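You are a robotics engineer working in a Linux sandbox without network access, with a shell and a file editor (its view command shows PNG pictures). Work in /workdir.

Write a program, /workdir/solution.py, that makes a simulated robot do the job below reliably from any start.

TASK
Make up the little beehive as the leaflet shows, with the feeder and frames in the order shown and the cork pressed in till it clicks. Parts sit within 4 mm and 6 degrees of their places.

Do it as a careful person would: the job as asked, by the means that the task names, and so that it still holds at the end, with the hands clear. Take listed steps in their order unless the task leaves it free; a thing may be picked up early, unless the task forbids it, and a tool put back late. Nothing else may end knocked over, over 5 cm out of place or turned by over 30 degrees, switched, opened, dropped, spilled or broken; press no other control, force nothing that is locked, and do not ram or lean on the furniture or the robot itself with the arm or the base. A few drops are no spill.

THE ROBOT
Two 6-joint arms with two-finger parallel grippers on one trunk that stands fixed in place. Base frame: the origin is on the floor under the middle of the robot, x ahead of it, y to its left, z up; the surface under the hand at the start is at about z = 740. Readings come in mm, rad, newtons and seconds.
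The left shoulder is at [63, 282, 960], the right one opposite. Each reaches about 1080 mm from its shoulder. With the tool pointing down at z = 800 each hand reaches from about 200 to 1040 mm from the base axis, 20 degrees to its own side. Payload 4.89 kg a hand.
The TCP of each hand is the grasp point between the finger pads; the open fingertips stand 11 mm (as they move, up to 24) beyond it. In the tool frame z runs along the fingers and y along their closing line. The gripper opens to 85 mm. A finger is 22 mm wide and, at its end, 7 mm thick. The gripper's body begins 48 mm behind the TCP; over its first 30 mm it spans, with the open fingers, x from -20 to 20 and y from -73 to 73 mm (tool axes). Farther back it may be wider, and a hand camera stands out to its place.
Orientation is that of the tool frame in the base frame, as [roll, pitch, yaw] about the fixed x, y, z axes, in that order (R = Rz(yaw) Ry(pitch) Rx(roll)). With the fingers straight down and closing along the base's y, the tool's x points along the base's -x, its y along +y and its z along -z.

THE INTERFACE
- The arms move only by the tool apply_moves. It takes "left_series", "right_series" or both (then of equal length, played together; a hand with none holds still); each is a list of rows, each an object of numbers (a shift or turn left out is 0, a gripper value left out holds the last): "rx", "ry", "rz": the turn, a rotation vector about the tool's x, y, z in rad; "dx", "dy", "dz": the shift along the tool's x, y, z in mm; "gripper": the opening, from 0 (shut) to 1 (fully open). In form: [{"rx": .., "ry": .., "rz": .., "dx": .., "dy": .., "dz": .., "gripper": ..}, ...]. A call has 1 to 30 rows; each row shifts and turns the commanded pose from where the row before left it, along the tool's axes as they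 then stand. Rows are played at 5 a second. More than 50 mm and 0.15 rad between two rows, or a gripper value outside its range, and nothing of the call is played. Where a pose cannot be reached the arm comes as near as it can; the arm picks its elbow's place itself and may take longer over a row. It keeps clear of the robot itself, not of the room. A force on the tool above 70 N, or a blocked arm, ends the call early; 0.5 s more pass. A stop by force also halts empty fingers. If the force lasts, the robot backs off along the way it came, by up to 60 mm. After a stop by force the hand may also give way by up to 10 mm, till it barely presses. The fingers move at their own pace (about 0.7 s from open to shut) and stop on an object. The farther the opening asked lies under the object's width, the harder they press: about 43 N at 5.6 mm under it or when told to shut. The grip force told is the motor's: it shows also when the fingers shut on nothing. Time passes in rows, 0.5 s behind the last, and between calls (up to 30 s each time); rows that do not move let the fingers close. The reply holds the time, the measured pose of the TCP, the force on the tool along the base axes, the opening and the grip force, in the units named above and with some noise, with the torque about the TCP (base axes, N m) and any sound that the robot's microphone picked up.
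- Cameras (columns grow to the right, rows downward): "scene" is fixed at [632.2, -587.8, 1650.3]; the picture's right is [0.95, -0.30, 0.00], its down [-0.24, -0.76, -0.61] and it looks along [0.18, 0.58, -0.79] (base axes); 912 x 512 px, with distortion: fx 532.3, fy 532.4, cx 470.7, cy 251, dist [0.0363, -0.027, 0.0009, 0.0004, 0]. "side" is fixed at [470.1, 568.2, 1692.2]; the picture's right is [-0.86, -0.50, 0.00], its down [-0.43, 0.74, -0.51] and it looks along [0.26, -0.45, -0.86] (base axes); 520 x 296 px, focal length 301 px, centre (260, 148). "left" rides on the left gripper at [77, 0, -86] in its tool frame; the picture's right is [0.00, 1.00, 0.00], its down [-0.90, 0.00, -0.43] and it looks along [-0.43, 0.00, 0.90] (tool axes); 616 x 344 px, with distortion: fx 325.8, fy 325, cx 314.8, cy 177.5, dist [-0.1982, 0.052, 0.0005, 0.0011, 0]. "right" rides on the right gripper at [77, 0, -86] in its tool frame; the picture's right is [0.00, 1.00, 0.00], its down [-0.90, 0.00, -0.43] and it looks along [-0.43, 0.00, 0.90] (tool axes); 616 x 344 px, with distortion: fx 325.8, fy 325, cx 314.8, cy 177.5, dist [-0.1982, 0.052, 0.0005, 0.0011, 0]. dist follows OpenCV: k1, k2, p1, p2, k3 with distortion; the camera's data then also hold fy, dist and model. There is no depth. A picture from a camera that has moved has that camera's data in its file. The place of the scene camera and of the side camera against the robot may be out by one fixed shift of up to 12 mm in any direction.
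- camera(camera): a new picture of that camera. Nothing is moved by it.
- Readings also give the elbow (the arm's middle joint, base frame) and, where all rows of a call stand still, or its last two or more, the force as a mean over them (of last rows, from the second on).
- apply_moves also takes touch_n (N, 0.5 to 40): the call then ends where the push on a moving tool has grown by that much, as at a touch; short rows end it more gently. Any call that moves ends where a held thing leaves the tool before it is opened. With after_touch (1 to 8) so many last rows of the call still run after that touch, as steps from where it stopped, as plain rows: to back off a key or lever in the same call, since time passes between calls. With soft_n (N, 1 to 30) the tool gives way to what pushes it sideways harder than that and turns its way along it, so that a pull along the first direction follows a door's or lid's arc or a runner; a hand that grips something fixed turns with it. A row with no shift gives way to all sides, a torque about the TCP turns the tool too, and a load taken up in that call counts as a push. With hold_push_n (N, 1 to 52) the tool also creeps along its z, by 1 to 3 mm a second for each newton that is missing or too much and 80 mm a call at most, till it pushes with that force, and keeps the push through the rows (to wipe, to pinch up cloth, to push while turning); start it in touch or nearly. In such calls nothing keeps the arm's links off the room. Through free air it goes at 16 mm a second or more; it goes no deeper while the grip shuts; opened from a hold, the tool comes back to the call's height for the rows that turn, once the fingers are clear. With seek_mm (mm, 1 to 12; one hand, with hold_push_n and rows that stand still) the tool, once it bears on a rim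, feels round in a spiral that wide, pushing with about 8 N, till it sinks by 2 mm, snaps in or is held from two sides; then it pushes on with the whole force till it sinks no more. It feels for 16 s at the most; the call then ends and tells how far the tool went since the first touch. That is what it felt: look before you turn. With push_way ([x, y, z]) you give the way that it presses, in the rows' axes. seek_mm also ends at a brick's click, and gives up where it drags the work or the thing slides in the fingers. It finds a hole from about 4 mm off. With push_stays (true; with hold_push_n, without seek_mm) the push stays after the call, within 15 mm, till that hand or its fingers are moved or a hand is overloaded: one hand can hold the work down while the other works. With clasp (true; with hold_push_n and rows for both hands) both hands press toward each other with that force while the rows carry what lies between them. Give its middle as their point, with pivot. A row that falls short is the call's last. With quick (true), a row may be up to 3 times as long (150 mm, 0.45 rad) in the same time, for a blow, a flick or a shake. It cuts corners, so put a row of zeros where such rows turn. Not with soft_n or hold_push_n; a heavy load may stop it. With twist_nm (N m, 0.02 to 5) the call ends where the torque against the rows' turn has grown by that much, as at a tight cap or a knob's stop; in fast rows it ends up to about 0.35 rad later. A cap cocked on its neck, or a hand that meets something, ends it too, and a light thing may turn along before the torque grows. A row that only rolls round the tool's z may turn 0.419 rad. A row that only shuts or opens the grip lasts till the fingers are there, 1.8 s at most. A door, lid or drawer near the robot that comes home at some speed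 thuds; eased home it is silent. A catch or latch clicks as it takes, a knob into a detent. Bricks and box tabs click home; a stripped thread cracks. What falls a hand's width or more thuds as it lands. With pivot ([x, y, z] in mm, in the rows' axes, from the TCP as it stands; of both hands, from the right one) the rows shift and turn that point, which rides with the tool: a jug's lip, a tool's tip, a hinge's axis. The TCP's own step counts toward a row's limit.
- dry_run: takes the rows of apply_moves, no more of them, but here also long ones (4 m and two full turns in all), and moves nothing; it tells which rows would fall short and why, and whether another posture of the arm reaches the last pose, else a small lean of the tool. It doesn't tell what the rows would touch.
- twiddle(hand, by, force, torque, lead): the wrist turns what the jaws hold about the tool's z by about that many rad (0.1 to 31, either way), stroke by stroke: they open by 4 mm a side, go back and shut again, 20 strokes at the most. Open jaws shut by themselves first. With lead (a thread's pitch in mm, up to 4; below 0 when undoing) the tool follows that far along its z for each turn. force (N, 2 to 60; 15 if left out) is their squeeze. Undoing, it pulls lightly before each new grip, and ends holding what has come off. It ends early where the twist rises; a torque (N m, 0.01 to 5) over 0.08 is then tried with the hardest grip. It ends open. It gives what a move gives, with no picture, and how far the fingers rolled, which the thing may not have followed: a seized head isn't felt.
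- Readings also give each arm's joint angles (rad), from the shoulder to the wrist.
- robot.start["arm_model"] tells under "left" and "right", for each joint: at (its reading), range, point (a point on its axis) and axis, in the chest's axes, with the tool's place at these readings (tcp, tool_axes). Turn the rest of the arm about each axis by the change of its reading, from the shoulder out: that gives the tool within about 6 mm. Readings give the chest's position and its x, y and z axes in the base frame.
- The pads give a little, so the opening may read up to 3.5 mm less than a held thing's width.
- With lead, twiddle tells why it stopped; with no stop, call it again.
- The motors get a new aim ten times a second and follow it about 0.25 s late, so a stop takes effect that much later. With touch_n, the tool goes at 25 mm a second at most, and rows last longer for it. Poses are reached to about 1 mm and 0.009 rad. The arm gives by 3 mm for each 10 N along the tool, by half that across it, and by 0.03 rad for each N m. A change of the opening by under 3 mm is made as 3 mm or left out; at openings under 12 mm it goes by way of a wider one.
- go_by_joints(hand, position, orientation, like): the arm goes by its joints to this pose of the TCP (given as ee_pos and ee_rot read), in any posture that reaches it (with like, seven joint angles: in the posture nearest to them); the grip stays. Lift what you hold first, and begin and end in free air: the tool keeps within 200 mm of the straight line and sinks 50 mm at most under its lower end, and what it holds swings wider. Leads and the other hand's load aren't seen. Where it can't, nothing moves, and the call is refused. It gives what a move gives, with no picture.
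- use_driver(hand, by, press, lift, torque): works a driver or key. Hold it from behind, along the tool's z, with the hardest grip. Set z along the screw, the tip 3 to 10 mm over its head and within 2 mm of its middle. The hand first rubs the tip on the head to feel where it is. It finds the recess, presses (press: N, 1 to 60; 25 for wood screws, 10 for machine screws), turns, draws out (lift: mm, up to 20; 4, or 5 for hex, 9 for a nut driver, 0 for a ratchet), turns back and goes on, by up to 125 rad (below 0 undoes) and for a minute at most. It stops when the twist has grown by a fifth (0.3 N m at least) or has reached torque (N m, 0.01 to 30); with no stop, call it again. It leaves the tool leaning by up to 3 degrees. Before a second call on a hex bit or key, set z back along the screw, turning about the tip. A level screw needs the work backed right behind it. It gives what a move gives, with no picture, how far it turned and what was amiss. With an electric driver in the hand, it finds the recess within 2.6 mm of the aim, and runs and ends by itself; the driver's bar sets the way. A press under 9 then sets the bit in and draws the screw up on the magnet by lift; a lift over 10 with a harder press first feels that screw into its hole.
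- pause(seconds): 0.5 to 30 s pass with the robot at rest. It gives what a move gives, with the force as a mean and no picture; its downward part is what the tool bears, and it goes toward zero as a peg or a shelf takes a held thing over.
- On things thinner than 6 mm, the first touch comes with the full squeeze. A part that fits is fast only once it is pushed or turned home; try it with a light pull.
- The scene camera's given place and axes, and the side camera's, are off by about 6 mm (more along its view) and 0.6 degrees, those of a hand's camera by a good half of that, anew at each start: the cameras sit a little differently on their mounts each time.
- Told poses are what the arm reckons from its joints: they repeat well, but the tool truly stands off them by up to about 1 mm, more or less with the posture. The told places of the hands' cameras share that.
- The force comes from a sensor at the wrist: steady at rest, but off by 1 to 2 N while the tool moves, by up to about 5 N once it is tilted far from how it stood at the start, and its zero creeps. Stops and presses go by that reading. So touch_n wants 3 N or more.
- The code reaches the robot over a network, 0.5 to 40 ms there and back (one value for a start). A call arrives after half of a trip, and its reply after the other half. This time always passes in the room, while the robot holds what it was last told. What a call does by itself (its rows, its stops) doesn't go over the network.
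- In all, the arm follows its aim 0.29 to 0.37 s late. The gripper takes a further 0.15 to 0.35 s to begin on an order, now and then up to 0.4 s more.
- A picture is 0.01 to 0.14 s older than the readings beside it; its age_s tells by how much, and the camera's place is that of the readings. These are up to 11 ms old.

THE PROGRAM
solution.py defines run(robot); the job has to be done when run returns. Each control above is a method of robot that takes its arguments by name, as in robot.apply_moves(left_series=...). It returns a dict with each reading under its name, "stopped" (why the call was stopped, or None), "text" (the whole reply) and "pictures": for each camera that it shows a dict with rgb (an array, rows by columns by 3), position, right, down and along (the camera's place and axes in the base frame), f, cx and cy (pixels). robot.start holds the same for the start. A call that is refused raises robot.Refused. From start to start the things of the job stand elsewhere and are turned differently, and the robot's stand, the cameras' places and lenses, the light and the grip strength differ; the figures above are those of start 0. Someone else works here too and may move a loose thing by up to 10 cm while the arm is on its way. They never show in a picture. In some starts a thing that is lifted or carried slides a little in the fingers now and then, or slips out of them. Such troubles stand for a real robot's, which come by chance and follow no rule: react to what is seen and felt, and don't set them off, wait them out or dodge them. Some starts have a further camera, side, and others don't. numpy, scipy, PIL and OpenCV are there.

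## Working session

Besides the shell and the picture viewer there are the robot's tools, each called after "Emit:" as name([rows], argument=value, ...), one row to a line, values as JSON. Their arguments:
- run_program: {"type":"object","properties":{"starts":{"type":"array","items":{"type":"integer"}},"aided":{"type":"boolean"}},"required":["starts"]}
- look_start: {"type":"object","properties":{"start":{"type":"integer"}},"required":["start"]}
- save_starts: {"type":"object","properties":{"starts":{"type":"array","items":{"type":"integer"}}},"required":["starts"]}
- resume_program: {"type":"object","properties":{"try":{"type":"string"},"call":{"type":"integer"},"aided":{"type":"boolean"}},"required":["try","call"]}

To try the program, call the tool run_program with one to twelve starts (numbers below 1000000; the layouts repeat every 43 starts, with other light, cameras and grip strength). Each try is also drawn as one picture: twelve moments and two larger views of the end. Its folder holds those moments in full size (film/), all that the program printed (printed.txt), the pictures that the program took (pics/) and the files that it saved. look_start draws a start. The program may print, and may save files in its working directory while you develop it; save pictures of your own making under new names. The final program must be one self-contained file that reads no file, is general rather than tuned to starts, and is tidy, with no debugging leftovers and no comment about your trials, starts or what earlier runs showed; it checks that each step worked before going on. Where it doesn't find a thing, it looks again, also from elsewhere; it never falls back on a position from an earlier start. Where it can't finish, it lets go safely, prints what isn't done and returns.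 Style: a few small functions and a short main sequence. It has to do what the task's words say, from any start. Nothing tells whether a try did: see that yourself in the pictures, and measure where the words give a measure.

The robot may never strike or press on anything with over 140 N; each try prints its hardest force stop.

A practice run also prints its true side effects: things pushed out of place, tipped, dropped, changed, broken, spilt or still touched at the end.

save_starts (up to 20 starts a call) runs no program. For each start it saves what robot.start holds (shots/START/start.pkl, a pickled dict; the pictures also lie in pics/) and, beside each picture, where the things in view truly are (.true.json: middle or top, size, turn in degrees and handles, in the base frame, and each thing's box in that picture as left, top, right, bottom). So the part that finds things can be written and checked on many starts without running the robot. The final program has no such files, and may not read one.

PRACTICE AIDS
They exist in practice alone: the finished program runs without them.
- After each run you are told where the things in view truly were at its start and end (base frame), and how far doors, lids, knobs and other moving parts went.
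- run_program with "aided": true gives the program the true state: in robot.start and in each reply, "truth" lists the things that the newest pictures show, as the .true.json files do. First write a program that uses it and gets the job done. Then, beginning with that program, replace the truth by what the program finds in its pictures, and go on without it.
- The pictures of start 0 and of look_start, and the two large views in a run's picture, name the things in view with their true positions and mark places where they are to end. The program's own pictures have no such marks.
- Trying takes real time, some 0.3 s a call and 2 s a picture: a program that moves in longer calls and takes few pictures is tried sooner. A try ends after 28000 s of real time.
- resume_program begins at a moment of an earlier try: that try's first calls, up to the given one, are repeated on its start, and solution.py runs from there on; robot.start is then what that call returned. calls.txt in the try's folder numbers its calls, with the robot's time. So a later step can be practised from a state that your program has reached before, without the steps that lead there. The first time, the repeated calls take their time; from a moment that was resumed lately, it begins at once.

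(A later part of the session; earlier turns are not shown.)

```bash
cd /workdir && cat src/j_job.py
```

```text
# ---------------------------------------------------------------- picking and placing

NUDGES = [(0, 0), (1.1, 0), (-1.1, 0), (2.2, 0), (-2.2, 0), (0, 1.5), (0, -1.5)]


def squared(part, tool):
    """The held part's pose if the pads have turned it square with their faces."""
    closing, pads = tool[:3, 1], pose(apply(tool @ PADS, (0, 0, 0)))
    axis = max((*part.pose[:3, :3].T, *-part.pose[:3, :3].T), key=lambda axis: axis @ closing)
    return pads @ swing(axis, closing) @ inv(pads) @ part.pose


def study_load(hand, views, rough=False):
    """Measures how the part lies in the fingers: much as it was taken, unless it has clearly slid or turned."""
    part = hand.load
    plain = best_fit(part, [part.pose], views, [], FIRM, 12)
    if rough:
        other = best_fit(part, [part.pose, squared(part, hand.pose)], views, [], ASKEW, 30)
    else:
        other = best_fit(part, [shifted(part.pose, -d * UP) for d in (0, 10) if part.shape is not CORK], views, [], SLID, 30)
    score, T = likelier(plain, other, 0.06 if rough or len(views) > 1 else 0.12)
    if score > FOUND:
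        part.pose, part.hold = T, inv(T) @ hand.pose


def approach(bench, hand, job):
    """Brings the hand to the job's part, and measures that twice on the way."""
    part, grasp, others = job.part, job.grasp, job.source.others
    hand.open(job.source.opening(hand.name, grasp)[0])
    down = hand.travel(part.pose @ grasp.hold @ BACK, bench.things, 0.8 * part.shape.radius)
    check(down, f"there was no way to the {part.name}")
    far = hand.look()
    check(refind(part, [far], others) < 8, f"the {part.name} had been moved")
    hand.creep([*down[1:-1], part.pose @ grasp.hold @ BACK])
    near = hand.look()
    check(refind(part, [near], others, 24) < 6, f"the {part.name} had been moved")
    if angle(part.pose[:3, 2], UP) % 90 > 1:
        part.pose = likelier((FOUND, part.pose), resting_fit(part, [part.pose], [far, near], others), 0)[1]
    hand.settle(part.pose @ grasp.hold @ BACK)
    hand.creep([part.pose @ grasp.hold])


def let_go(hand, width):
    hand.load.hold = hand.load = None
    hand.open(width)
    hand.move([hand.pose @ BACK], 10, touch_n=8)


def grip(hand, job):
    """Takes hold of the job's part and lifts it clear, or else leaves it where it was."""
    part, start, width = job.part, hand.pose, hand.opening
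    hand.open(0)
    hand.load, part.hold = part, inv(part.pose) @ start
    if abs(hand.opening - job.grasp.width) > 6 or not hand.move([shifted(start, job.source.lift)], 10, touch_n=14):
        if hand.opening > 4:
            hand.move([start], 10, touch_n=8)
        let_go(hand, width)
        raise Stuck(f"the {part.name} did not come along")
    study_load(hand, [hand.look()], job.grasp.rough or not upright(job.source.pose))


def drag(hand, job):
    """Bears on the job's part with the shut fingertips and slides it over the table."""
    target = job.targets()[0].pose
    check(not hand.move([shifted(hand.pose, -10 * UP)], 2, touch_n=3), f"the {job.part.name} was not felt")
    hand.press(8, [shifted(hand.pose, target[:3, 3] - job.source.pose[:3, 3])])
    hand.move([shifted(hand.pose, 50 * UP)], 10)
    job.part.pose = target


def carry(bench, hand, grasp, sites):
    """Takes the load to above the first site that suits its hold, or else the planned one. Gives that site and the stops down."""
    for held, choice in zip((grasp.at(hand.load.hold), grasp), tee(sites)):
        for site in islice((site for site in choice if site.cost(hand.name, held) < np.inf), 12):
            down = hand.travel(shifted(site.pose, site.lift) @ held.hold, bench.things)
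            if down:
                return site, down
    raise Stuck(f"there was no way to set the {hand.load.name} down")


def touch_down(hand, T, height, touch=4):
    """Lowers the load from this height over its pose T till it bears on something."""
    with suppress(Stuck):
        hand.settle(shifted(T, height * UP) @ hand.load.hold)
        hand.move([shifted(T, -7 * UP) @ hand.load.hold], 2, touch_n=touch)
    check(hand.opening > 4, f"the {hand.load.name} slipped out")


def release(hand, site, grasp):
    let_go(hand, site.opening(hand.name, grasp.at(hand.load.hold))[0] or grasp.openings[-1])


def set_aside(bench, hand, grasp, sites):
    """Sets the load on one of the sites and lets go."""
    part, (site, down) = hand.load, carry(bench, hand, grasp, sites)
    study_load(hand, [hand.look()], grasp.rough)
    hand.creep([*down[1:-1], shifted(site.pose, 18 * UP) @ part.hold])
    touch_down(hand, site.pose, 18)
    release(hand, site, grasp)
    part.pose = site.pose


def post(bench, hand):
    """Brings the other hand to where it sees the hive across a corner, or the bar from the side. Tells whether it got there."""
    def awkward(bearing):
        turn = np.radians(bearing - heading(bench.hive.pose[:3, 0]))
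        return abs(np.cos(turn if hand.load.shape is BAR else 2 * turn)) + abs(abs(bearing) - 70) / 80

    partner, busy = bench.partner(hand), np.vstack([Posture(hand.name, hand.pose).links, hand.pose[:3, 3]])
    for distance, bearing in product((480, 580), sorted(np.arange(30, 101, 10) * SIDE[hand.name], key=awkward)):
        T = view_pose(bench.hive.middle, distance, bearing, 44)
        links = np.vstack([Posture(partner.name, T).links, T[:3, 3]])
        if room(partner.name, T, 85, bench.things) > 25 and norm(links[:, None] - busy, axis=2).min() > 200:
            return partner.move([T])
    return False


def watch(bench, hand, posted):
    """Measures the load and the hive under it, with the other hand's help if that is posted. Tells how far the hive has moved."""
    views = [hand.look()] + [bench.partner(hand).look(hand) for _ in range(posted)]
    study_load(hand, views)
    moved = refind(bench.hive, views, bench.others(bench.hive))
    if posted:
        align(bench.hive, hand.load, views, bench.things)
    return moved


def hover(bench, hand, step, grasp):
    """Brings the load to just above its place. Gives that site, its pose in the hive and whether the other hand watches."""
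    part, hive = hand.load, bench.hive
    for _ in range(3):
        bench.partner(hand).park(bench.others(part))
        sites = [Site(part.shape, T, bench.others(part)) for T in step.goals(hive)]
        site, down = carry(bench, hand, grasp, sorted(sites, key=lambda s: s.cost(hand.name, grasp.at(part.hold))))
        place, posted = inv(hive.pose) @ site.pose, step.watched and post(bench, hand)
        if watch(bench, hand, posted) < 12:
            stops = (shifted(hive.pose @ place, lift) @ part.hold for lift in (site.lift, (step.entry + 7) * UP))
            hand.creep([*down[1:-1], *stops])
            return site, place, posted
    raise Stuck("the hive kept moving")


def seat(bench, hand, step, grasp):
    """Sets the load into its place in the hive and lets go. The cork's cone needs a push to centre it."""
    part, hive = hand.load, bench.hive
    site, place, posted = hover(bench, hand, step, grasp)
    for nudge in NUDGES:
        check(watch(bench, hand, posted) < 12, "the hive moved")
        along = nudge[::-1] if part.shape in FRAMES else nudge
        touch_down(hand, hive.pose @ place @ pose((*along, 0)), step.entry + 4, 14 if part.shape is CORK else 4)
        watch(bench, hand, posted)
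        if np.abs(apply(part.pose - hive.pose @ place, part.shape.corners))[:, 2].max() < 6.5:
            release(hand, site, grasp)
            bench.partner(hand).park(bench.things)
            return
        above = hive.pose @ shifted(place, (step.entry + 7) * UP)
        hand.creep([shifted(hand.pose, (step.entry + 4) * UP), above @ part.hold], 14)
        posted = posted or post(bench, hand)
    raise Stuck(f"the {part.name} did not go in")


def press_home(bench, hand, cork):
    """Presses on the cork with the shut fingertips till it has clicked."""
    top = apply(cork.pose, (0, 0, CORK.high[2]))
    T = shifted(hand.pose, top - apply(hand.pose, (0, 0, fingertip(0))))
    check(hand.go(shifted(T, 25 * UP), bench.things), "there was no way to the cork")
    hand.open(0)
    hand.move([shifted(T, -4 * UP)], 3, touch_n=4)
    for force in (20, 36, 52):
        hand.press(force, wait=10)
        if bench.clicked:
            break
    hand.move([shifted(T, 60 * UP)], 10)
    check(bench.clicked, "the cork did not click")


def verify(bench, hand, step, part):
    """Looks from several sides. Tells whether the part sits in its place."""
    hive, others = bench.hive, bench.others(part)
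    if part.shape in LIDS:
        views = bench.circle(hive.middle + 20 * UP, 460, (-80, 0, 80))
    else:
        views = [view for turn in (-45, 45) for view in hand.view(part.middle, 220 + 1.2 * part.shape.radius, turn, bench.things)]
    refind(hive, views, bench.others(hive))
    part.pose = step.nearest(hive, part)
    score, T = likelier(best_fit(part, [part.pose], views, others, SNUG), stance_fit(part, views, others), 0.1)
    check(score > 0.45, f"the {part.name} was not seen in its place")
    part.pose = T
    align(hive, part, views, bench.things)
    return step.holds(hive, part)


def put_down(bench, hand):
    """Sets the load on a spare place, in any stance that its hold allows; failing that, right where it is."""
    part, others = hand.load, bench.others(hand.load)
    grasp, lift = Grasp(part.hold, round(hand.opening), 7, 0, True), headway(part.shape, part.pose, others)
    with suppress(Stuck):
        bench.partner(hand).park(others)
        hand.creep([shifted(hand.pose, 20 * UP if lift is None else lift)], 14)
        sites = (site for stance in stances(part.shape) for site in spare_sites(part.shape, stance, bench.area, others)[:600:5])
        set_aside(bench, hand, grasp, sites)
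    if hand.load and hand.opening > 4:
        hand.move([shifted(hand.pose, (TABLE - 20 - lowest(part.shape, part.pose)) * UP)], 10, touch_n=4)


def recover(bench):
    """Puts down what a hand still holds and brings both hands clear."""
    for hand in bench.hands.values():
        if hand.load and hand.opening > 4:
            put_down(bench, hand)
        if hand.load:
            let_go(hand, min(85, hand.opening + 14))
    for hand in bench.hands.values():
        hand.park(bench.things)


# ---------------------------------------------------------------- the job

def finish(bench, hand, step, part):
    """Counts a part that has been put in to the hive, if it sits well."""
    if part.shape is CORK:
        press_home(bench, hand, part)
    if not verify(bench, hand, step, part):
        return False
    bench.loose.remove(part)
    bench.hive.add(part)
    return True


def choose_job(bench, step, parts):
    bulk, scene = Thing("", BULK, bench.hive.pose), (bench.things, bench.loose, bench.area)
    job = (step.shape is BODY and early_job(bulk, *scene)
           or cheapest(next_job(part, step.goals(bench.hive), *scene) for part in parts))
    check(job, f"there was no way to take the {step.name}")
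    return job


def carry_out(bench, hand, step, job):
    """Does the job. A lid that sits nearly right is only shifted by its measured miss."""
    part, miss = job.part, step.miss(bench.hive, job.part)
    correction = inv(part.pose) @ step.nearest(bench.hive, part)
    approach(bench, hand, job)
    if not job.grasp.width:
        drag(hand, job)
    elif job.final and part.shape in LIDS and miss < 6:
        site, part.trued = Site(part.shape, part.pose @ correction, job.source.others), True
        grip(hand, job)
        set_aside(bench, hand, job.grasp, [site])
    else:
        grip(hand, job)
        seat(bench, hand, step, job.grasp) if job.final else set_aside(bench, hand, job.grasp, job.targets())
    check(job.final or bench.inspect(part)[0] > SURE, f"the {part.name} did not stay as it was put")


def advance(bench, step):
    """Moves one part toward the step. Tells whether the step is then done."""
    parts = [part for part in bench.loose if part.shape is step.shape]
    for part in parts:
        if step.holds(bench.hive, part):
            bench.handled = part
            return finish(bench, bench.take(min(SIDE, key=lambda name: norm(part.middle - arm_base(name)))), step, part)
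    job = choose_job(bench, step, parts)
    hand, part = bench.take(job.hand), job.part
    bench.handle(part)
    part.failed.append((job.hand, job.grasp))
    carry_out(bench, hand, step, job)
    part.failed.pop()
    return job.final and finish(bench, hand, step, part)


def do_step(bench, step):
    """Works at the step till it is done, and looks the table over anew after each trouble."""
    trouble = "too many tries"
    for _ in range(16):
        try:
            if not bench.known:
                bench.survey()
            if advance(bench, step):
                return
        except Stuck as stuck:
            trouble, bench.known = stuck, False
            recover(bench)
    raise Stuck(trouble)


def run(robot):
    bench, left = Bench(robot), list(STEPS)
    try:
        while left:
            do_step(bench, left[0])
            del left[0]
    except (Stuck, robot.Refused) as trouble:
        print(f"Not done: {', '.join(step.name for step in left)} ({trouble}).")
    recover(bench)
```

```bash
cd /workdir && cat src/a_geo.py src/b_parts.py src/c_steps.py src/d_arm.py
```

```text
"""Builds the little beehive of the leaflet, part by part, guided by the two hand cameras.

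Every part is a small solid model. It is found by matching that model's edges and colours in
the pictures, taken by a grasp that is checked for reach and room, looked at in the hand, set
down by touch and then checked in its place. Lengths are in mm, angles in degrees, and poses
are 4 x 4 matrices in the base frame.
"""
from contextlib import suppress
from copy import copy
from functools import cached_property, lru_cache, partial
from itertools import islice, product, tee
from typing import Callable, NamedTuple

import cv2
import numpy as np
from numpy.linalg import inv, norm
from scipy.spatial import ConvexHull
from scipy.spatial.transform import Rotation

TABLE = 740.0
UP = np.array([0.0, 0.0, 1.0])


# ---------------------------------------------------------------- poses and solids

def pose(p=(0, 0, 0), rx=0, ry=0, rz=0):
    T = np.eye(4)
    T[:3, :3] = Rotation.from_euler("xyz", [rx, ry, rz], degrees=True).as_matrix()
    T[:3, 3] = p
    return T


def twist(x):
    """The pose of a shift and a rotation vector (rad)."""
    T = np.eye(4)
    T[:3, :3] = cv2.Rodrigues(np.array(x[3:], float))[0]
    T[:3, 3] = x[:3]
    return T


def untwist(T):
    return np.r_[T[:3, 3], Rotation.from_matrix(T[:3, :3]).as_rotvec()]


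def apply(T, points):
    return np.asarray(points, float) @ T[:3, :3].T + T[:3, 3]


def shifted(T, step):
    return twist(np.r_[step, 0, 0, 0]) @ T


def unit(v):
    return v / (norm(v, axis=-1, keepdims=True) + 1e-12)


def angle(a, b):
    return np.degrees(np.arccos(np.clip(a @ b, -1, 1)))


def upright(T):
    return angle(T[:3, 2], UP) < 10


def heading(v):
    return np.degrees(np.arctan2(v[1], v[0]))


def swing(a, b):
    """The least turn that takes the direction a to b."""
    return twist(np.r_[0, 0, 0, unit(np.cross(a, b)) * np.radians(angle(a, b))])


def span(s):
    return (-s, s) if np.isscalar(s) else s


def box(x, y, z):
    return np.array(list(product(span(x), span(y), span(z))), float)


def disc(radius, z, sides=24):
    turns = (np.arange(sides) + 0.5) * 2 * np.pi / sides
    return np.array([(radius * np.cos(a), radius * np.sin(a), h) for a in turns for h in z])


def ring(inner, outer, z):
    rims = [disc(radius, z).reshape(24, 2, 3) for radius in (inner, outer)]
    return [np.vstack([*rims[0][[k - 2, k]], *rims[1][[k - 2, k - 1, k]]]) for k in range(0, 24, 2)]


def along_x(x, outline):
    return np.array([(end, y, z) for end in span(x) for y, z in outline], float)


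def along_y(y, outline):
    return along_x(y, outline)[:, [1, 0, 2]]


def mirror(axis, *solids):
    return [*solids, *(s * np.where(np.arange(3) == axis, -1, 1) for s in solids)]


def hull_edges(corners, hull):
    """Points along a convex solid's edges, each with its direction and its two face normals."""
    for i, neighbours in enumerate(hull.neighbors):
        for j in neighbours[neighbours > i]:
            n, m = hull.equations[[i, j], :3]
            if n @ m < 0.999:
                a, b = corners[np.intersect1d(hull.simplices[i], hull.simplices[j])]
                count = int(norm(b - a) / 4) + 1
                for t in (np.arange(count) + 0.5) / count:
                    yield a + (b - a) * t, unit(b - a), n, m


def hull_skin(corners, hull):
    """Points spread over a convex solid's faces, each with its normal."""
    for (a, b, c), plane in zip(corners[hull.simplices], hull.equations):
        for k in range(int(norm(np.cross(b - a, c - a)) / 130) + 1):
            s, t = (0.33 + 0.7549 * k) % 1, (0.33 + 0.5698 * k) % 1
            s, t = (s, t) if s + t < 1 else (1 - s, 1 - t)
            yield a + s * (b - a) + t * (c - a), plane[:3]


class Shape:
    """A union of convex solids, given as lists of corner arrays under their colours."""

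    def __init__(self, **solids):
        self.solids = solids
        planes, edges, skin, colours = [], [], [], []
        for colour, group in solids.items():
            for corners in group:
                hull = ConvexHull(corners)
                planes.append(np.unique(hull.equations.round(4), axis=0))
                edges += hull_edges(corners, hull)
                skin += hull_skin(corners, hull)
                colours += [colour] * (len(skin) - len(colours))
        self.first = np.cumsum([0] + [len(p) for p in planes[:-1]])
        self.planes = np.vstack(planes)
        edges, skin = np.array(edges), np.array(skin)
        p, _, n, m = edges.transpose(1, 0, 2)
        outer = np.ones(len(edges), bool)
        for a, b in ((n, m), (m, n)):
            past = unit(b - a * np.sum(a * b, 1, keepdims=True))
            outer &= (self.distance(p + 0.4 * a) > 0.2) & (self.distance(p + 0.4 * past - 0.1 * a) > 0)
        bare = self.distance(skin[:, 0] + 0.4 * skin[:, 1]) > 0.2
        self.edges, self.skin, self.colours = edges[outer], skin[bare], np.array(colours)[bare]
        every = [corners for group in solids.values() for corners in group]
        self.points = np.vstack([self.edges[:, 0], self.skin[::3, 0], *(corners.mean(0) for corners in every)])
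        self.corners = np.vstack(every)
        self.low, self.high = self.corners.min(0), self.corners.max(0)
        self.middle = (self.low + self.high) / 2
        self.radius = norm(self.corners - self.middle, axis=1).max()

    def distance(self, points):
        """How far at least each point lies outside the shape; negative inside."""
        heights = self.planes[:, :3] @ points.T + self.planes[:, 3:]
        return np.maximum.reduceat(heights, self.first).min(0)

    def nearest(self, points, most):
        """The least distance of the points, if it is under the given one."""
        points = points[(np.maximum(self.low - points, points - self.high) < max(most, 0)).all(1)]
        return self.distance(points).min(initial=most)

    def hides(self, eye, points):
        """Which of the points the shape hides from the eye."""
        rates = self.planes[:, :3] @ (points - eye).T
        hits = -(self.planes[:, :3] @ eye + self.planes[:, 3])[:, None] / np.where(rates == 0, 1e-9, rates)
        enter = np.maximum.reduceat(np.where(rates < 0, hits, 0), self.first)
        leave = np.minimum.reduceat(np.where(rates >= 0, hits, 9), self.first)
        mm = 1 / norm(points - eye, axis=1)
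        return ((enter < leave - 0.3 * mm) & (enter < 1 - mm)).any(0)

    def seen_edges(self, eye):
        p, _, n, m = self.edges.transpose(1, 0, 2)
        a, b = np.sum(n * (eye - p), 1) > 0, np.sum(m * (eye - p), 1) > 0
        edges = self.edges[(a != b) | (a & b & (np.sum(n * m, 1) < 0.8))]
        return edges[~self.hides(eye, edges[:, 0])]

    def seen_skin(self, eye, up):
        """The points of the upper faces that the eye sees, and their colours."""
        points, normals = self.skin.transpose(1, 0, 2)
        facing = np.flatnonzero((np.sum(normals * unit(eye - points), 1) > 0.3) & (normals @ up > 0.5))
        facing = facing[::len(facing) // 300 + 1]
        seen = facing[~self.hides(eye, points[facing])]
        return points[seen], self.colours[seen]


# ---------------------------------------------------------------- the parts
# The hive's x runs along its long side and its entrance faces -y. A frame's origin is the
# middle of its top; that of every other part is the middle of its underside.

def guide(d, foot):
    """The outlines of a flared corner guide that stands d from the floor's middle."""
    return ([(d, foot), (d + 2, foot), (d + 2, 42), (d, 42)],
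            [(d, 42), (d + 2, 42), (d + 5.8, 52), (d + 4, 52)])


def teeth(pitch, y, foot, half, top):
    outline = [(-half, foot), (half, foot), (half, foot + 4.5), (half - 3, top), (3 - half, top), (-half, foot + 4.5)]
    return mirror(1, *(along_y(y, outline) + (pitch * k, 0, 0) for k in np.arange(-2.5, 3)))


def frame(wood, comb):
    return Shape(**{wood: [box(10, 74, (-10, 0))], comb: [box(9, 60, (-96, -10))]})


FLOOR = Shape(
    pine=[box(117, (-122, 82), (13, 24)), box(103, (68, 82), (24, 40)),
          *mirror(0, box((103, 117), 82, (24, 40)), box((91, 103), (-67, -60), (24, 34)),
                  box((101, 117), (-122, 82), (0, 13)))],
    steel=mirror(0, *mirror(1, *(along_y((60, 82), o) for o in guide(118, 15)),
                            *(along_x((104, 118), o) for o in guide(83, 24)))))
BAR = Shape(red=[box(102, 7, (6, 15.5)), *mirror(0, box((25, 102), 7, (0, 6)))])
BODY = Shape(
    green=[*mirror(0, box((103, 117), 82, (0, 115))),
           *mirror(1, box(103, (68, 82), (0, 102)), box(103, (75, 82), (102, 115)))],
    steel=teeth(38, (68, 75), 102, 7.5, 111))
FEEDER = Shape(white=[box(10, 74, (-10, 0)), box(11, 57.5, (-94.5, -26)), *mirror(1, box(10, (53, 57.5), (-26, -10)))])
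BROOD, HONEY = frame("brown", "brood"), frame("yellow", "honey")
FRAMES = FEEDER, BROOD, HONEY
CROWN = Shape(pine=[box(117, 82, (0, 6)), *ring(12.6, 22, (6, 23)), *mirror(0, box((105, 117), 82, (6, 20))),
                    *mirror(1, box(105, (70, 82), (6, 20)))])
CORK = Shape(cork=[np.vstack([disc(9.5, [0]), disc(11.8, (3, 12.3))]), np.vstack([disc(15.9, (12.3, 25)), disc(13.8, [26.5])])])
ROOF = Shape(
    grey=[*mirror(0, along_x((122, 128), [(-93.5, 0), (93.5, 0), (93.5, 34.5), (0, 64), (-93.5, 34.5)])),
          *mirror(1, box(122, (87.5, 93.5), (0, 34.5)), along_x(134, [(0, 64), (0, 68), (100, 36.5), (100, 32.5)]))],
    green=[box(134, 9, (64, 83))])
LIDS = CROWN, ROOF
HOLDER = Shape(pine=[*mirror(0, box((116, 128), 82, (0, 98))), *mirror(1, box(116, (66, 82), (80, 98)), box(116, (70, 82), (2, 19.5))),
                     *teeth(44, (65, 76), 98, 10.2, 106.5)])
BULK = Shape(green=[box(120, 85, (0, 177))])
LEAFLET = Shape(white=[along_x(210, [(0, 0), (188, 264), (193, 260), (193, 0)])])


# ---------------------------------------------------------------- the leaflet's steps

class Step(NamedTuple):
    """A part and its place on an earlier part. From the entry height on, it fits closely."""
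    name: str
    shape: Shape
    base: Shape
    place: tuple
    entry: float

    @property
    def watched(self):
        """Whether the other hand's camera is needed, as the part is long or hides the hive from its own hand."""
        return self.shape in (BAR, BODY, *LIDS)

    def goals(self, hive):
        return [hive.pose @ hive.seats[self.base] @ pose(self.place, rz=turn)
                for turn in range(0, 360, 30 if self.shape is CORK else 180)]

    def nearest(self, hive, part):
        return min(self.goals(hive), key=lambda goal: norm(goal - part.pose))

    def miss(self, hive, part):
        return misfit(self.shape, part.pose, self.nearest(hive, part))

    def holds(self, hive, part):
        """Whether the part sits well. No guides centre a lid, so that is trued up once unless it is nearly exact."""
        return self.miss(hive, part) < (1.8 if self.shape in LIDS and not part.trued else 2.8)


STEPS = [Step("entrance bar", BAR, FLOOR, (0, -76.2, 24), 16),
         Step("body", BODY, FLOOR, (0, 0, 40), 13),
         Step("feeder", FEEDER, BODY, (-76, 0, 112), 13),
         Step("brood frame", BROOD, BODY, (0, 0, 112), 13),
         Step("brood frame", BROOD, BODY, (38, 0, 112), 13),
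         Step("honey frame", HONEY, BODY, (-38, 0, 112), 13),
         Step("honey frame", HONEY, BODY, (76, 0, 112), 13),
         Step("crown board", CROWN, BODY, (0, 0, 115), 4),
         Step("cork", CORK, CROWN, (0, 0, 11), 12),
         Step("roof", ROOF, BODY, (0, 0, 107), 46)]


# ---------------------------------------------------------------- the arms

SIDE = {"left": 1, "right": -1}
DOWN = pose(ry=180)
PADS = pose((0, 0, 15))
CAMERA, SIGHT = np.array([77.0, 0.0, -86.0]), np.array([-0.24, 0, 0.97])
UPPER_ARM, FOREARM = 425.0, 392.0


def arm_base(hand):
    return np.array([60.0, 420.0 * SIDE[hand], 960.0])


def fingertip(opening):
    """How far the fingertips stand beyond the TCP."""
    return np.sqrt(57.15 ** 2 - (opening / 2 - 5.2) ** 2) - 32.7


@lru_cache(maxsize=None)
def gripper(opening):
    h, tip = opening / 2, fingertip(opening)
    knee = -70 - 0.2 * opening
    links = [(h + 2, tip - 38), (h + 16, tip - 38), (h + 32, tip - 46), (69, knee + 3), (66, knee - 8), (6, -80)]
    return Shape(black=[
        *mirror(1, box(11, (h, h + 7.5), (tip - 38, tip)), box(7.5, (h + 7.5, h + 14), (tip - 38, tip - 6.5)),
                along_x(18, links)),
        box(20, 40, (-100, -48)), disc(39, (-170, -98), 8), box((-56, -30), 18, (-122, -82)),
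        box((38, 99), 17, (-126, -88))])


class Posture:
    """The arm's stand for a tool pose: its spare reach, wrist roll and link places."""

    def __init__(self, hand, T):
        base, z = arm_base(hand), T[:3, 2]
        hub = T[:3, 3] - 242 * z
        away = hub - base
        self.bearing = heading(away) + SIDE[hand] * np.degrees(np.arcsin(min(1, 134 / norm(away[:2]))))
        self.ahead = np.array([np.cos(np.radians(self.bearing)), np.sin(np.radians(self.bearing)), 0])
        across = np.array([-self.ahead[1], self.ahead[0], 0])
        out = unit(np.cross(z, across))
        wrist = hub - 100 * out
        end = wrist + 134 * SIDE[hand] * across
        stretch = norm(end - base)
        self.spare = UPPER_ARM + FOREARM - stretch
        self.roll = heading([-T[:3, 0] @ out, T[:3, 1] @ out])
        self.fine = self.spare > 4 and stretch > 230 and abs(self.roll) < 169 and abs(z @ across) < 0.9
        self.strain = max(0, abs(self.roll) - 140) / 15 + max(0, abs(z @ across) - 0.7) * 15
        line = (end - base) / stretch
        along = min(UPPER_ARM, (stretch ** 2 + UPPER_ARM ** 2 - FOREARM ** 2) / (2 * stretch))
        elbow = base + along * line + np.sqrt(UPPER_ARM ** 2 - along ** 2) * np.cross(line, across)
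        self.links = np.vstack([np.linspace(hub + 60 * z, hub - 25 * z, 3), np.linspace(hub, wrist - 25 * out, 4),
                                np.linspace(wrist, end, 4), np.linspace(end, elbow, 10)])


def tool_pose(p, yaw, z=-UP):
    return shifted(swing(-UP, z) @ pose(rz=yaw) @ DOWN, p)


def rest_pose(hand):
    return tool_pose((380, 540 * SIDE[hand], 1120), 0)


def view_pose(target, distance, bearing, slant):
    """The tool pose from which the hand's camera sees the target, clear of the fingers."""
    line, T = apply(pose(ry=-slant, rz=bearing), -UP), tool_pose((0, 0, 0), bearing)
    T = swing(apply(T, unit(SIGHT)), line) @ T
    return shifted(T, target - distance * line - apply(T, CAMERA))


def tool_yaw(hand, T):
    """The tool's yaw, in the turn that the wrist's roll allows."""
    posture = Posture(hand, T)
    near = posture.bearing - posture.roll
    yaw = heading((inv(swing(-UP, T[:3, 2])) @ T @ DOWN)[:2, 0])
    return near + (yaw - near + 180) % 360 - 180


def between(hand, A, B, step=32, about=(0, 0, 0)):
    """The poses that lead smoothly from A to B, one a row. The tool's point about goes straight."""
    a, b, p, q = tool_yaw(hand, A), tool_yaw(hand, B), apply(A, about), apply(B, about)
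    turn = abs(b - a) + angle(A[:3, 2], B[:3, 2])
    count = int(max((norm(q - p) + np.radians(turn) * norm(about)) / step, turn / min(5.5, step / 3))) + 1
    shares = np.arange(1, count + 1) / count
    shares -= 0.4 * np.sin(2 * np.pi * shares) / (2 * np.pi)
    return [tool_pose((1 - t) * p + t * q, (1 - t) * a + t * b, unit((1 - t) * A[:3, 2] + t * B[:3, 2])) @ pose(np.negative(about))
            for t in shares]


def through(hand, stops, step=32, load=None):
    about = apply(inv(load.hold), load.shape.middle) if load else (0, 0, 0)
    return [T for A, B in zip(stops, stops[1:]) for T in between(hand, A, B, step, about)]
```

```bash
cd /workdir && cat src/e_see.py src/f_fit.py
```

```text
# ---------------------------------------------------------------- pictures

# Each colour as log red and log blue over green, how far these stray, and its range of log green.
COLOURS = {"pine": (0.18, -0.32, 0.05, 4.95, 6), "steel": (0.08, -0.12, 0.12, 4, 6), "red": (0.78, -0.26, 0.15, 4, 6),
           "green": (-0.33, -0.22, 0.12, 4, 6), "white": (0.05, -0.07, 0.06, 4.9, 6), "grey": (0.05, -0.07, 0.06, 4.6, 6),
           "brown": (0.32, -0.3, 0.07, 4.3, 4.9), "yellow": (0.15, -0.6, 0.08, 4.9, 6), "cork": (0.27, -0.38, 0.04, 4.85, 6),
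           "brood": (0.25, -0.3, 0.1, 3.7, 4.4), "honey": (0.23, -0.62, 0.12, 4.6, 6)}


def tint(shades):
    return shades - shades[..., 1:2]


def likeness(shades, colour, doubt):
    """From 0 to 1: how much these log colours look like the named one."""
    red, blue, stray, dark, bright = COLOURS[colour]
    off = np.sum((tint(shades) - np.float32([red, 0, blue])) ** 2, -1) / (stray ** 2 + doubt ** 2)
    return np.exp(-0.5 * (off + ((shades[..., 1] - shades[..., 1].clip(dark, bright)) / 0.2) ** 2))


def clearness(contrast):
    return np.clip((contrast - 0.05) / 0.15, 0, 1) * (0.6 + np.minimum(contrast, 0.4))


def sample(image, pixels):
    pixels = pixels.astype(np.float32)
    return cv2.remap(image, pixels[..., 0], pixels[..., 1], cv2.INTER_LINEAR, borderValue=0)


class Thing:
    """A part or an obstacle, and where it is believed to be. While it is held, hold is the tool's pose in its frame."""

    def __init__(self, name, shape, T=None):
        self.name, self.shape, self.pose = name, shape, T
        self.leeway, self.hold, self.failed, self.trued, self.shaded = LEVEL, None, [], False, False

    @property
    def middle(self):
        return apply(self.pose, self.shape.middle)

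    @property
    def pivot(self):
        """The frame in which the thing's leeway is given: at its middle, or between the pads with z downward."""
        if self.hold is None:
            return pose(self.middle)
        pads = self.pose @ self.hold @ PADS
        return pads @ pose(ry=heading(-pads[2, 2::-2]))

    def nudge(self, x):
        self.pose = self.pivot @ twist(x) @ inv(self.pivot) @ self.pose

    def hides(self, eye, points):
        rays, to = unit(points - eye), self.middle - eye
        near = (to @ to - np.maximum(rays @ to, 0) ** 2) < self.shape.radius ** 2
        if near.any():
            back = inv(self.pose)
            near[near] = self.shape.hides(apply(back, eye), apply(back, points[near]))
        return near


class Lens:
    """What has been learnt about a hand camera: its error on the mount and its colour cast."""

    def __init__(self, spread):
        self.mount, self.leeway, self.cast, self.doubt = np.eye(4), spread, np.zeros(3, np.float32), 0.07

    @property
    def learnt(self):
        return self.doubt < 0.07

    def nudge(self, x):
        self.mount = self.mount @ twist(x)


class View:
    """One picture of a hand camera, with the fingers masked out."""

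    def __init__(self, picture, lens, tool, opening):
        self.lens, self.told = lens, np.eye(4)
        axes = np.array([picture["right"], picture["down"], picture["along"]]).T
        self.told[:3, :3], self.told[:3, 3] = Rotation.from_matrix(axes).as_matrix(), picture["position"]
        self.focal = np.array([picture["f"], picture.get("fy", picture["f"])])
        self.centre = np.array([picture["cx"], picture["cy"]]) - 0.5
        self.distortion = picture.get("dist", np.zeros(5))
        self.image = np.log(cv2.GaussianBlur(picture["rgb"].astype(np.float32), (0, 0), 0.6) + 25)
        self.free = np.ones(self.image.shape[:2], np.float32)
        self.mask(apply(tool, solid) for solid in gripper(round(opening)).solids["black"][:6])

    @property
    def pose(self):
        return self.told @ self.lens.mount

    def project(self, points):
        q = apply(inv(self.pose), points)
        x, y = (q[..., i] / np.maximum(q[..., 2], 1) for i in (0, 1))
        k1, k2, p1, p2, k3 = self.distortion
        r = np.minimum(x * x + y * y, 3)
        bulge = 1 + r * (k1 + r * (k2 + r * k3))
        return self.centre + self.focal * np.stack([x * bulge + 2 * p1 * x * y + p2 * (r + 2 * x * x),
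                                                    y * bulge + 2 * p2 * x * y + p1 * (r + 2 * y * y)], -1)

    def mask(self, solids):
        covered = np.zeros(self.free.shape, np.uint8)
        for solid in solids:
            cv2.fillConvexPoly(covered, cv2.convexHull(self.project(solid).astype(np.int32)), 1)
        self.free *= 1 - cv2.dilate(covered, np.ones((9, 9)))

    def loosened(self):
        """The same picture with a lens of its own, which can take up the arm's small error of pose."""
        view = copy(self)
        view.told, view.lens = self.pose, Lens(SWAY)
        return view

    def shows(self, points, others):
        """The indices of the points that lie in the picture and behind none of the other things."""
        seen = np.flatnonzero(sample(self.free, self.project(points)[None])[0] > 0.99) if len(points) else []
        for other in others:
            if len(seen):
                seen = seen[~other.hides(self.pose[:3, 3], points[seen])]
        return seen

    def without(self, things):
        """The same picture with the edges of these things masked out."""
        bare, lines = copy(self), np.zeros_like(self.free)
        for thing in things:
            points = self.edges(thing, [other for other in things if other is not thing])[:, 0]
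            columns, rows = self.project(apply(thing.pose, points)).round().astype(int).T
            lines[rows, columns] = 1
        bare.free = self.free * (1 - cv2.dilate(lines, np.ones((5, 5))))
        return bare

    def edges(self, thing, others):
        edges = thing.shape.seen_edges(apply(inv(thing.pose), self.pose[:3, 3]))
        return edges[self.shows(apply(thing.pose, edges[:, 0]), others)]

    def skin(self, thing, others):
        """The log colours that the picture has on the thing, and the colours due there."""
        points, colours = thing.shape.seen_skin(apply(inv(thing.pose), self.pose[:3, 3]), thing.pose[2, :3])
        points = apply(thing.pose, points)
        seen = self.shows(points, others)
        if not len(seen):
            return np.zeros((0, 3)), colours[:0]
        return sample(self.image, self.project(points[seen])[None])[0] - self.lens.cast, colours[seen]


class Edges:
    """A thing's edge points in one view, with the picture's contrast along their normals."""

    def __init__(self, view, thing, others, reach):
        edges = view.edges(thing, others)
        self.view, self.thing, self.reach, self.count = view, thing, reach, len(edges)
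        if not self.count:
            return
        points = apply(thing.pose, edges[:, 0])
        pixels = view.project(points)
        along = unit(view.project(apply(thing.pose, edges[:, 0] + edges[:, 1])) - pixels)
        normal = along[:, ::-1] * (1, -1)
        self.steps = np.arange(-reach - 1, reach + 1.1, 0.5)
        line = pixels[:, None] + normal[:, None] * self.steps[:, None]
        light = np.exp(sum(sample(view.image, line + k * along[:, None]) for k in (-1.5, 0, 1.5)) / 3)
        free, brightest = sample(view.free, line) > 0.99, cv2.dilate(light, np.ones((1, 11)))[:, 2:-2]
        self.contrast = 1.2 * norm((light[:, 4:] - light[:, :-4]) / brightest, axis=2) * (free[:, 4:] & free[:, :-4])
        self.steps = self.steps[2:-2]
        pull = np.stack([np.sum(normal * (view.project(points + 0.1 * e) - pixels), 1) for e in np.eye(3)], 1) / 0.1
        self.by_thing = self.rates(thing.pivot, points, pull)
        self.by_mount = -self.rates(view.pose, points, pull)

    @staticmethod
    def rates(frame, points, pull):
        """How many pixels each edge point moves for a twist in the frame."""
        pull = pull @ frame[:3, :3]
        return np.c_[pull, np.cross(apply(inv(frame), points), pull)]

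    def peaks(self):
        """How far off each point the likeliest edge lies, and how clear that edge is."""
        a, b, c = self.contrast[:, :-2], self.contrast[:, 1:-1], self.contrast[:, 2:]
        offsets = self.steps[1:-1] + 0.25 * np.clip((a - c) / (a - 2 * b + c - 1e-6), -1, 1)
        clear = clearness(b) * (b >= a) * (b > c) * (a * c > 0)
        best = np.arange(self.count), (clear * np.exp(-(offsets / self.reach) ** 2)).argmax(1)
        return offsets[best], clear[best]


# ---------------------------------------------------------------- fitting models to pictures

def leeway(shift, height, tilt, turn):
    """How far a pose may be off, as the spread of a twist."""
    return np.r_[shift, shift, height, np.radians([tilt, tilt, turn])]


LEVEL = leeway(12, 0.02, 0.01, 6)
SNUG = leeway(2, 0.02, 0.01, 1)
LOOSE = leeway(10, 6, 5, 6)
FIXED = leeway(0.02, 0.02, 0.01, 0.01)
MOUNT = leeway(3, 4, 0.5, 0.5)
SWAY = leeway(1, 1, 0.1, 0.1)
FIRM = np.r_[0.15, 0.6, 0.05, np.radians([0.05, 0.05, 0.6])]
SLID = np.r_[0.3, 0.6, 4, np.radians([1.5, 4, 1.5])]
ASKEW = np.r_[3, 1.5, 4, np.radians([3, 6, 3])]


def edges_of(things, views, scene, reach):
    found = (Edges(view, thing, [other for other in scene if other is not thing], reach)
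             for thing in things for view in views)
    return [edges for edges in found if edges.count]


def adjust(things, views, scene, reaches, lenses=()):
    """Moves the things, and the given cameras on their mounts, till the models' edges lie on the pictures'."""
    unknowns = [*things, *lenses]
    spread = np.concatenate([u.leeway for u in unknowns])
    moved = np.concatenate([np.zeros(6) for _ in things] + [untwist(lens.mount) for lens in lenses])
    for reach in reaches:
        rates, offsets, clear = [np.zeros((0, len(spread)))], [[]], [[]]
        for edges in edges_of(things, views, scene, reach):
            rates.append(np.hstack([edges.by_thing * (u is edges.thing) + edges.by_mount * (u is edges.view.lens)
                                    for u in unknowns]))
            for column, values in zip((offsets, clear), edges.peaks()):
                column.append(values)
        rates, offsets, clear = map(np.concatenate, (rates, offsets, clear))
        step = np.zeros(len(spread))
        for _ in range(5):
            weighted = rates.T * clear / (1 + (3 * (offsets - rates @ step) / reach) ** 2)
            step = np.linalg.solve(weighted @ rates + np.diag(4 / spread ** 2), weighted @ offsets - 4 * moved / spread ** 2)
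        moved += step
        for unknown, x in zip(unknowns, step.reshape(-1, 6)):
            unknown.nudge(x)


def align(thing, anchor, views, scene):
    """Corrects the thing's pose by how it lies to the anchor within each picture."""
    views, thing.leeway, anchor.leeway = [view.loosened() for view in views], SNUG, FIXED
    adjust([thing, anchor], views, scene, (4, 3, 2), [view.lens for view in views])
    thing.leeway = anchor.leeway = LEVEL


def lock_on(thing, views, scene, reach=14):
    """Moves the thing, within its leeway, to where most of its edges meet edges of the pictures."""
    found = edges_of([thing], views, scene, reach)
    if not found:
        return
    every = sum(edges.count for edges in found) // 700 + 1
    rates = np.vstack([edges.by_thing for edges in found])[::every]
    clear = clearness(np.vstack([edges.contrast for edges in found])[::every])
    clear = np.pad(np.maximum(clear - clear.mean(1, keepdims=True), 0), ((0, 0), (1, 1)))
    best, chance = np.zeros((1, 6)), np.random.default_rng(0)
    for share in (1, 0.5, 0.3, 0.15, 0.08):
        trials = np.vstack([best, best[chance.integers(len(best), size=1200)]
                            + share * thing.leeway * chance.normal(size=(1200, 6))])
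        cells = (2 * (rates @ trials.T + reach) + 1.5).clip(0, clear.shape[1] - 1).astype(int)
        scores = np.take_along_axis(clear, cells, 1).mean(0) - 0.002 * np.sum((trials / thing.leeway) ** 2, 1)
        best = trials[np.argsort(-scores)[:int(8 + 40 * share)]]
    thing.nudge(best[0])


def agreement(thing, views, scene):
    """From 0 to 1: how well the pictures bear out the thing's edges and colours; and how many edge points they bear out.

    The colours of a held or a shaded thing tell nothing.
    """
    hits, likes = [np.zeros(8)], [np.zeros(2)]
    for edges in edges_of([thing], views, scene, 3):
        offsets, clear = edges.peaks()
        hits.append(clear * np.exp(-(offsets / 1.3) ** 2))
        shades, colours = edges.view.skin(thing, [other for other in scene if other is not thing])
        likes += [likeness(shades[colours == c], c, edges.view.lens.doubt) for c in set(colours)]
    like = 1 if thing.hold is not None else 0.7 if thing.shaded else np.concatenate(likes).mean()
    return np.sqrt(np.concatenate(hits).mean() * like), np.concatenate(hits).sum()


class Maps:
    """The pictures laid onto level planes: how edges run there and which colours show."""
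    CELL = 4.0

    def __init__(self, views, low, high):
        self.views, self.layers = views, {}
        self.grid = np.mgrid[low[0]:high[0]:self.CELL, low[1]:high[1]:self.CELL].transpose(1, 2, 0)

    def layer(self, height, colour):
        if (height, colour) not in self.layers:
            total, weight = 0, 0.3
            for view in self.views:
                pixels = view.project(np.dstack([self.grid, np.full(self.grid.shape[:2], height)]))
                shades = cv2.GaussianBlur(sample(view.image, pixels), (3, 3), 0.6) - view.lens.cast
                seen = cv2.erode(np.floor(sample(view.free, pixels)), np.ones((5, 5)))
                dx, dy = np.gradient(shades, axis=(0, 1))
                run = np.stack([dx * dx - dy * dy, 2 * dx * dy]).sum(3) / (np.sum(dx * dx + dy * dy, 2) + 0.02)
                total = total + seen * np.stack([*run, likeness(shades, colour, view.lens.doubt)])
                weight = weight + seen
            self.layers[height, colour] = [cv2.GaussianBlur(m, (3, 3), 0.7) for m in total / weight]
        return self.layers[height, colour]

    def search(self, shape, stance, turns, count):
        """The likeliest poses of a shape that stands so, but anywhere and turned by any of these."""
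        eye = apply(inv(stance), 1e4 * UP)
        edges, (skin, colours) = shape.seen_edges(eye), shape.seen_skin(eye, stance[2, :3])
        colour = max(set(colours), key=list(colours).count)
        points, runs = apply(stance, edges[:, 0]), edges[:, 1] @ stance[:3, :3].T
        levels = np.where(abs(runs[:, 2]) < 0.1, points[:, 2].round(), np.nan)
        heights = sorted(set(levels[levels > 0]), key=lambda h: -np.sum(levels == h))[:3]
        pick = np.flatnonzero(np.isin(levels, heights))
        pick = pick[::len(pick) // 70 + 1]
        skin = apply(stance, skin[colours == colour][::len(skin) // 30 + 1])
        pad, size = int(2 * shape.radius / self.CELL), self.grid.shape[:2]
        layers = {h: np.pad(self.layer(h, colour), ((0, 0), (pad, pad), (pad, pad))) for h in heights}

        def shifted_layer(point):
            i, j = (point[:2] / self.CELL).round().astype(int) + pad
            return layers[min(heights, key=lambda h: abs(h - point[2]))][:, i:i + size[0], j:j + size[1]]

        peaks = []
        for turn in turns:
            R = pose(rz=turn)
            across = 2 * np.radians(turn + 90) + 2 * np.arctan2(runs[pick, 1], runs[pick, 0])
            lined = sum(cv2.addWeighted(m[0], np.cos(a), m[1], np.sin(a), 0)
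                        for m, a in zip(map(shifted_layer, apply(R, points[pick])), across)) / len(pick)
            score = lined * sum(shifted_layer(p)[2] for p in apply(R, skin)) / len(skin)
            cells = np.argwhere((score == cv2.dilate(score, np.ones((7, 7)))) & (score > 0.3 * score.max()))
            peaks += [(score[i, j], *self.grid[i, j], turn) for i, j in cells]
        best = []
        for peak in sorted(peaks, reverse=True):
            if len(best) < count and all(np.abs(np.subtract(peak, b)[1:]).max() > 14 for b in best):
                best.append(peak)
        return [pose((x, y, 0), rz=turn) @ stance for _, x, y, turn in best]


@lru_cache(maxsize=None)
def stances(shape):
    """The poses in which a shape rests on the table's origin: upright, on each of its four sides, and upside down."""
    planes = ConvexHull(shape.corners - shape.middle).equations
    sides = [planes[np.argmax(planes[:, axis] * sign / -planes[:, 3]), :3] for axis in (0, 1) for sign in (1, -1)]
    turned = [T @ pose(-shape.middle) for T in (np.eye(4), *(swing(side, -UP) for side in sides), pose(rx=180))]
    return [shifted(T, (TABLE - lowest(shape, T)) * UP) for T in turned]


def lowest(shape, T):
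    return apply(T, shape.corners)[:, 2].min()


def gap(shape, T, things):
    """About how far a shape at this pose keeps from the things."""
    least = 30.0
    for thing in things:
        if norm(apply(T, shape.middle) - thing.middle) < shape.radius + thing.shape.radius + least:
            relative = inv(thing.pose) @ T
            least = thing.shape.nearest(apply(relative, shape.points), least)
            least = shape.nearest(apply(inv(relative), thing.shape.points), least)
    return least


def best_fit(thing, guesses, views, others, spread, reach=14):
    """Fits the thing from each guess, with this leeway. Gives the best agreement and its pose."""
    best, most, trial = (0, None), 0, copy(thing)
    trial.leeway = spread
    for trial.pose in guesses:
        lock_on(trial, views, others, reach)
        adjust([trial], views, others, (min(reach // 3, 8), 3))
        score, support = agreement(trial, views, others)
        if score * support ** 0.2 > most and min(gap(trial.shape, trial.pose, others), lowest(trial.shape, trial.pose) - TABLE) > -4:
            best, most = (score, trial.pose), score * support ** 0.2
    return best


def likelier(plain, other, margin=0.06):
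    """Of two fits the plain one, unless the other is clearly better."""
    return other if other[0] > plain[0] + margin else plain


def resting_fit(thing, guesses, views, others, reach=14):
    """The best fit at a guess's height and tilt, unless a part clearly lies otherwise."""
    level = best_fit(thing, guesses, views, others, LEVEL, reach)
    if thing.shape not in GRASPS or level[0] > 0.8 or not all(view.lens.learnt for view in views):
        return level
    return likelier(level, best_fit(thing, guesses + [level[1]] * (level[1] is not None), views, others, LOOSE, reach))


def turned(shape, T, turn):
    """The pose after a turn about the shape's middle, in the base axes."""
    middle = pose(apply(T, shape.middle))
    return middle @ turn @ inv(middle) @ T


def lookalikes(shape, T):
    """The pose, and the others at its place in which the shape has much the same outline."""
    if shape is CORK:
        tilts = [pose(), pose(rx=180), *(pose(ry=tilt, rz=turn) for tilt in (68, 90) for turn in range(0, 360, 30))]
        return [T, *(shifted(R @ pose(-shape.middle), apply(T, shape.middle)) for R in tilts)]
    return [T @ pose(shape.middle, rx=turn) @ pose(-shape.middle) for turn in range(0, 360, 90 if shape is BAR else 180)]


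def levelled(shape, T):
    """The pose set true into the nearest stance, and onto the table if it is about that low."""
    up = max((stance[2, :3] for stance in stances(shape)), key=lambda up: up @ T[2, :3])
    T = turned(shape, T, swing(T[:3, :3] @ up, UP))
    height = lowest(shape, T) - TABLE
    return shifted(T, -height * UP) if height < 5 else T


def stance_fit(part, views, others):
    """Fits a part anew, also as all that it could be mistaken for: in a true stance, unless it clearly lies crooked."""
    guesses = lookalikes(part.shape, part.pose)
    crooked = best_fit(part, guesses, views, others, LOOSE)
    guesses += lookalikes(part.shape, crooked[1]) if crooked[0] else []
    return likelier(best_fit(part, [levelled(part.shape, T) for T in guesses], views, others, LEVEL), crooked)
```

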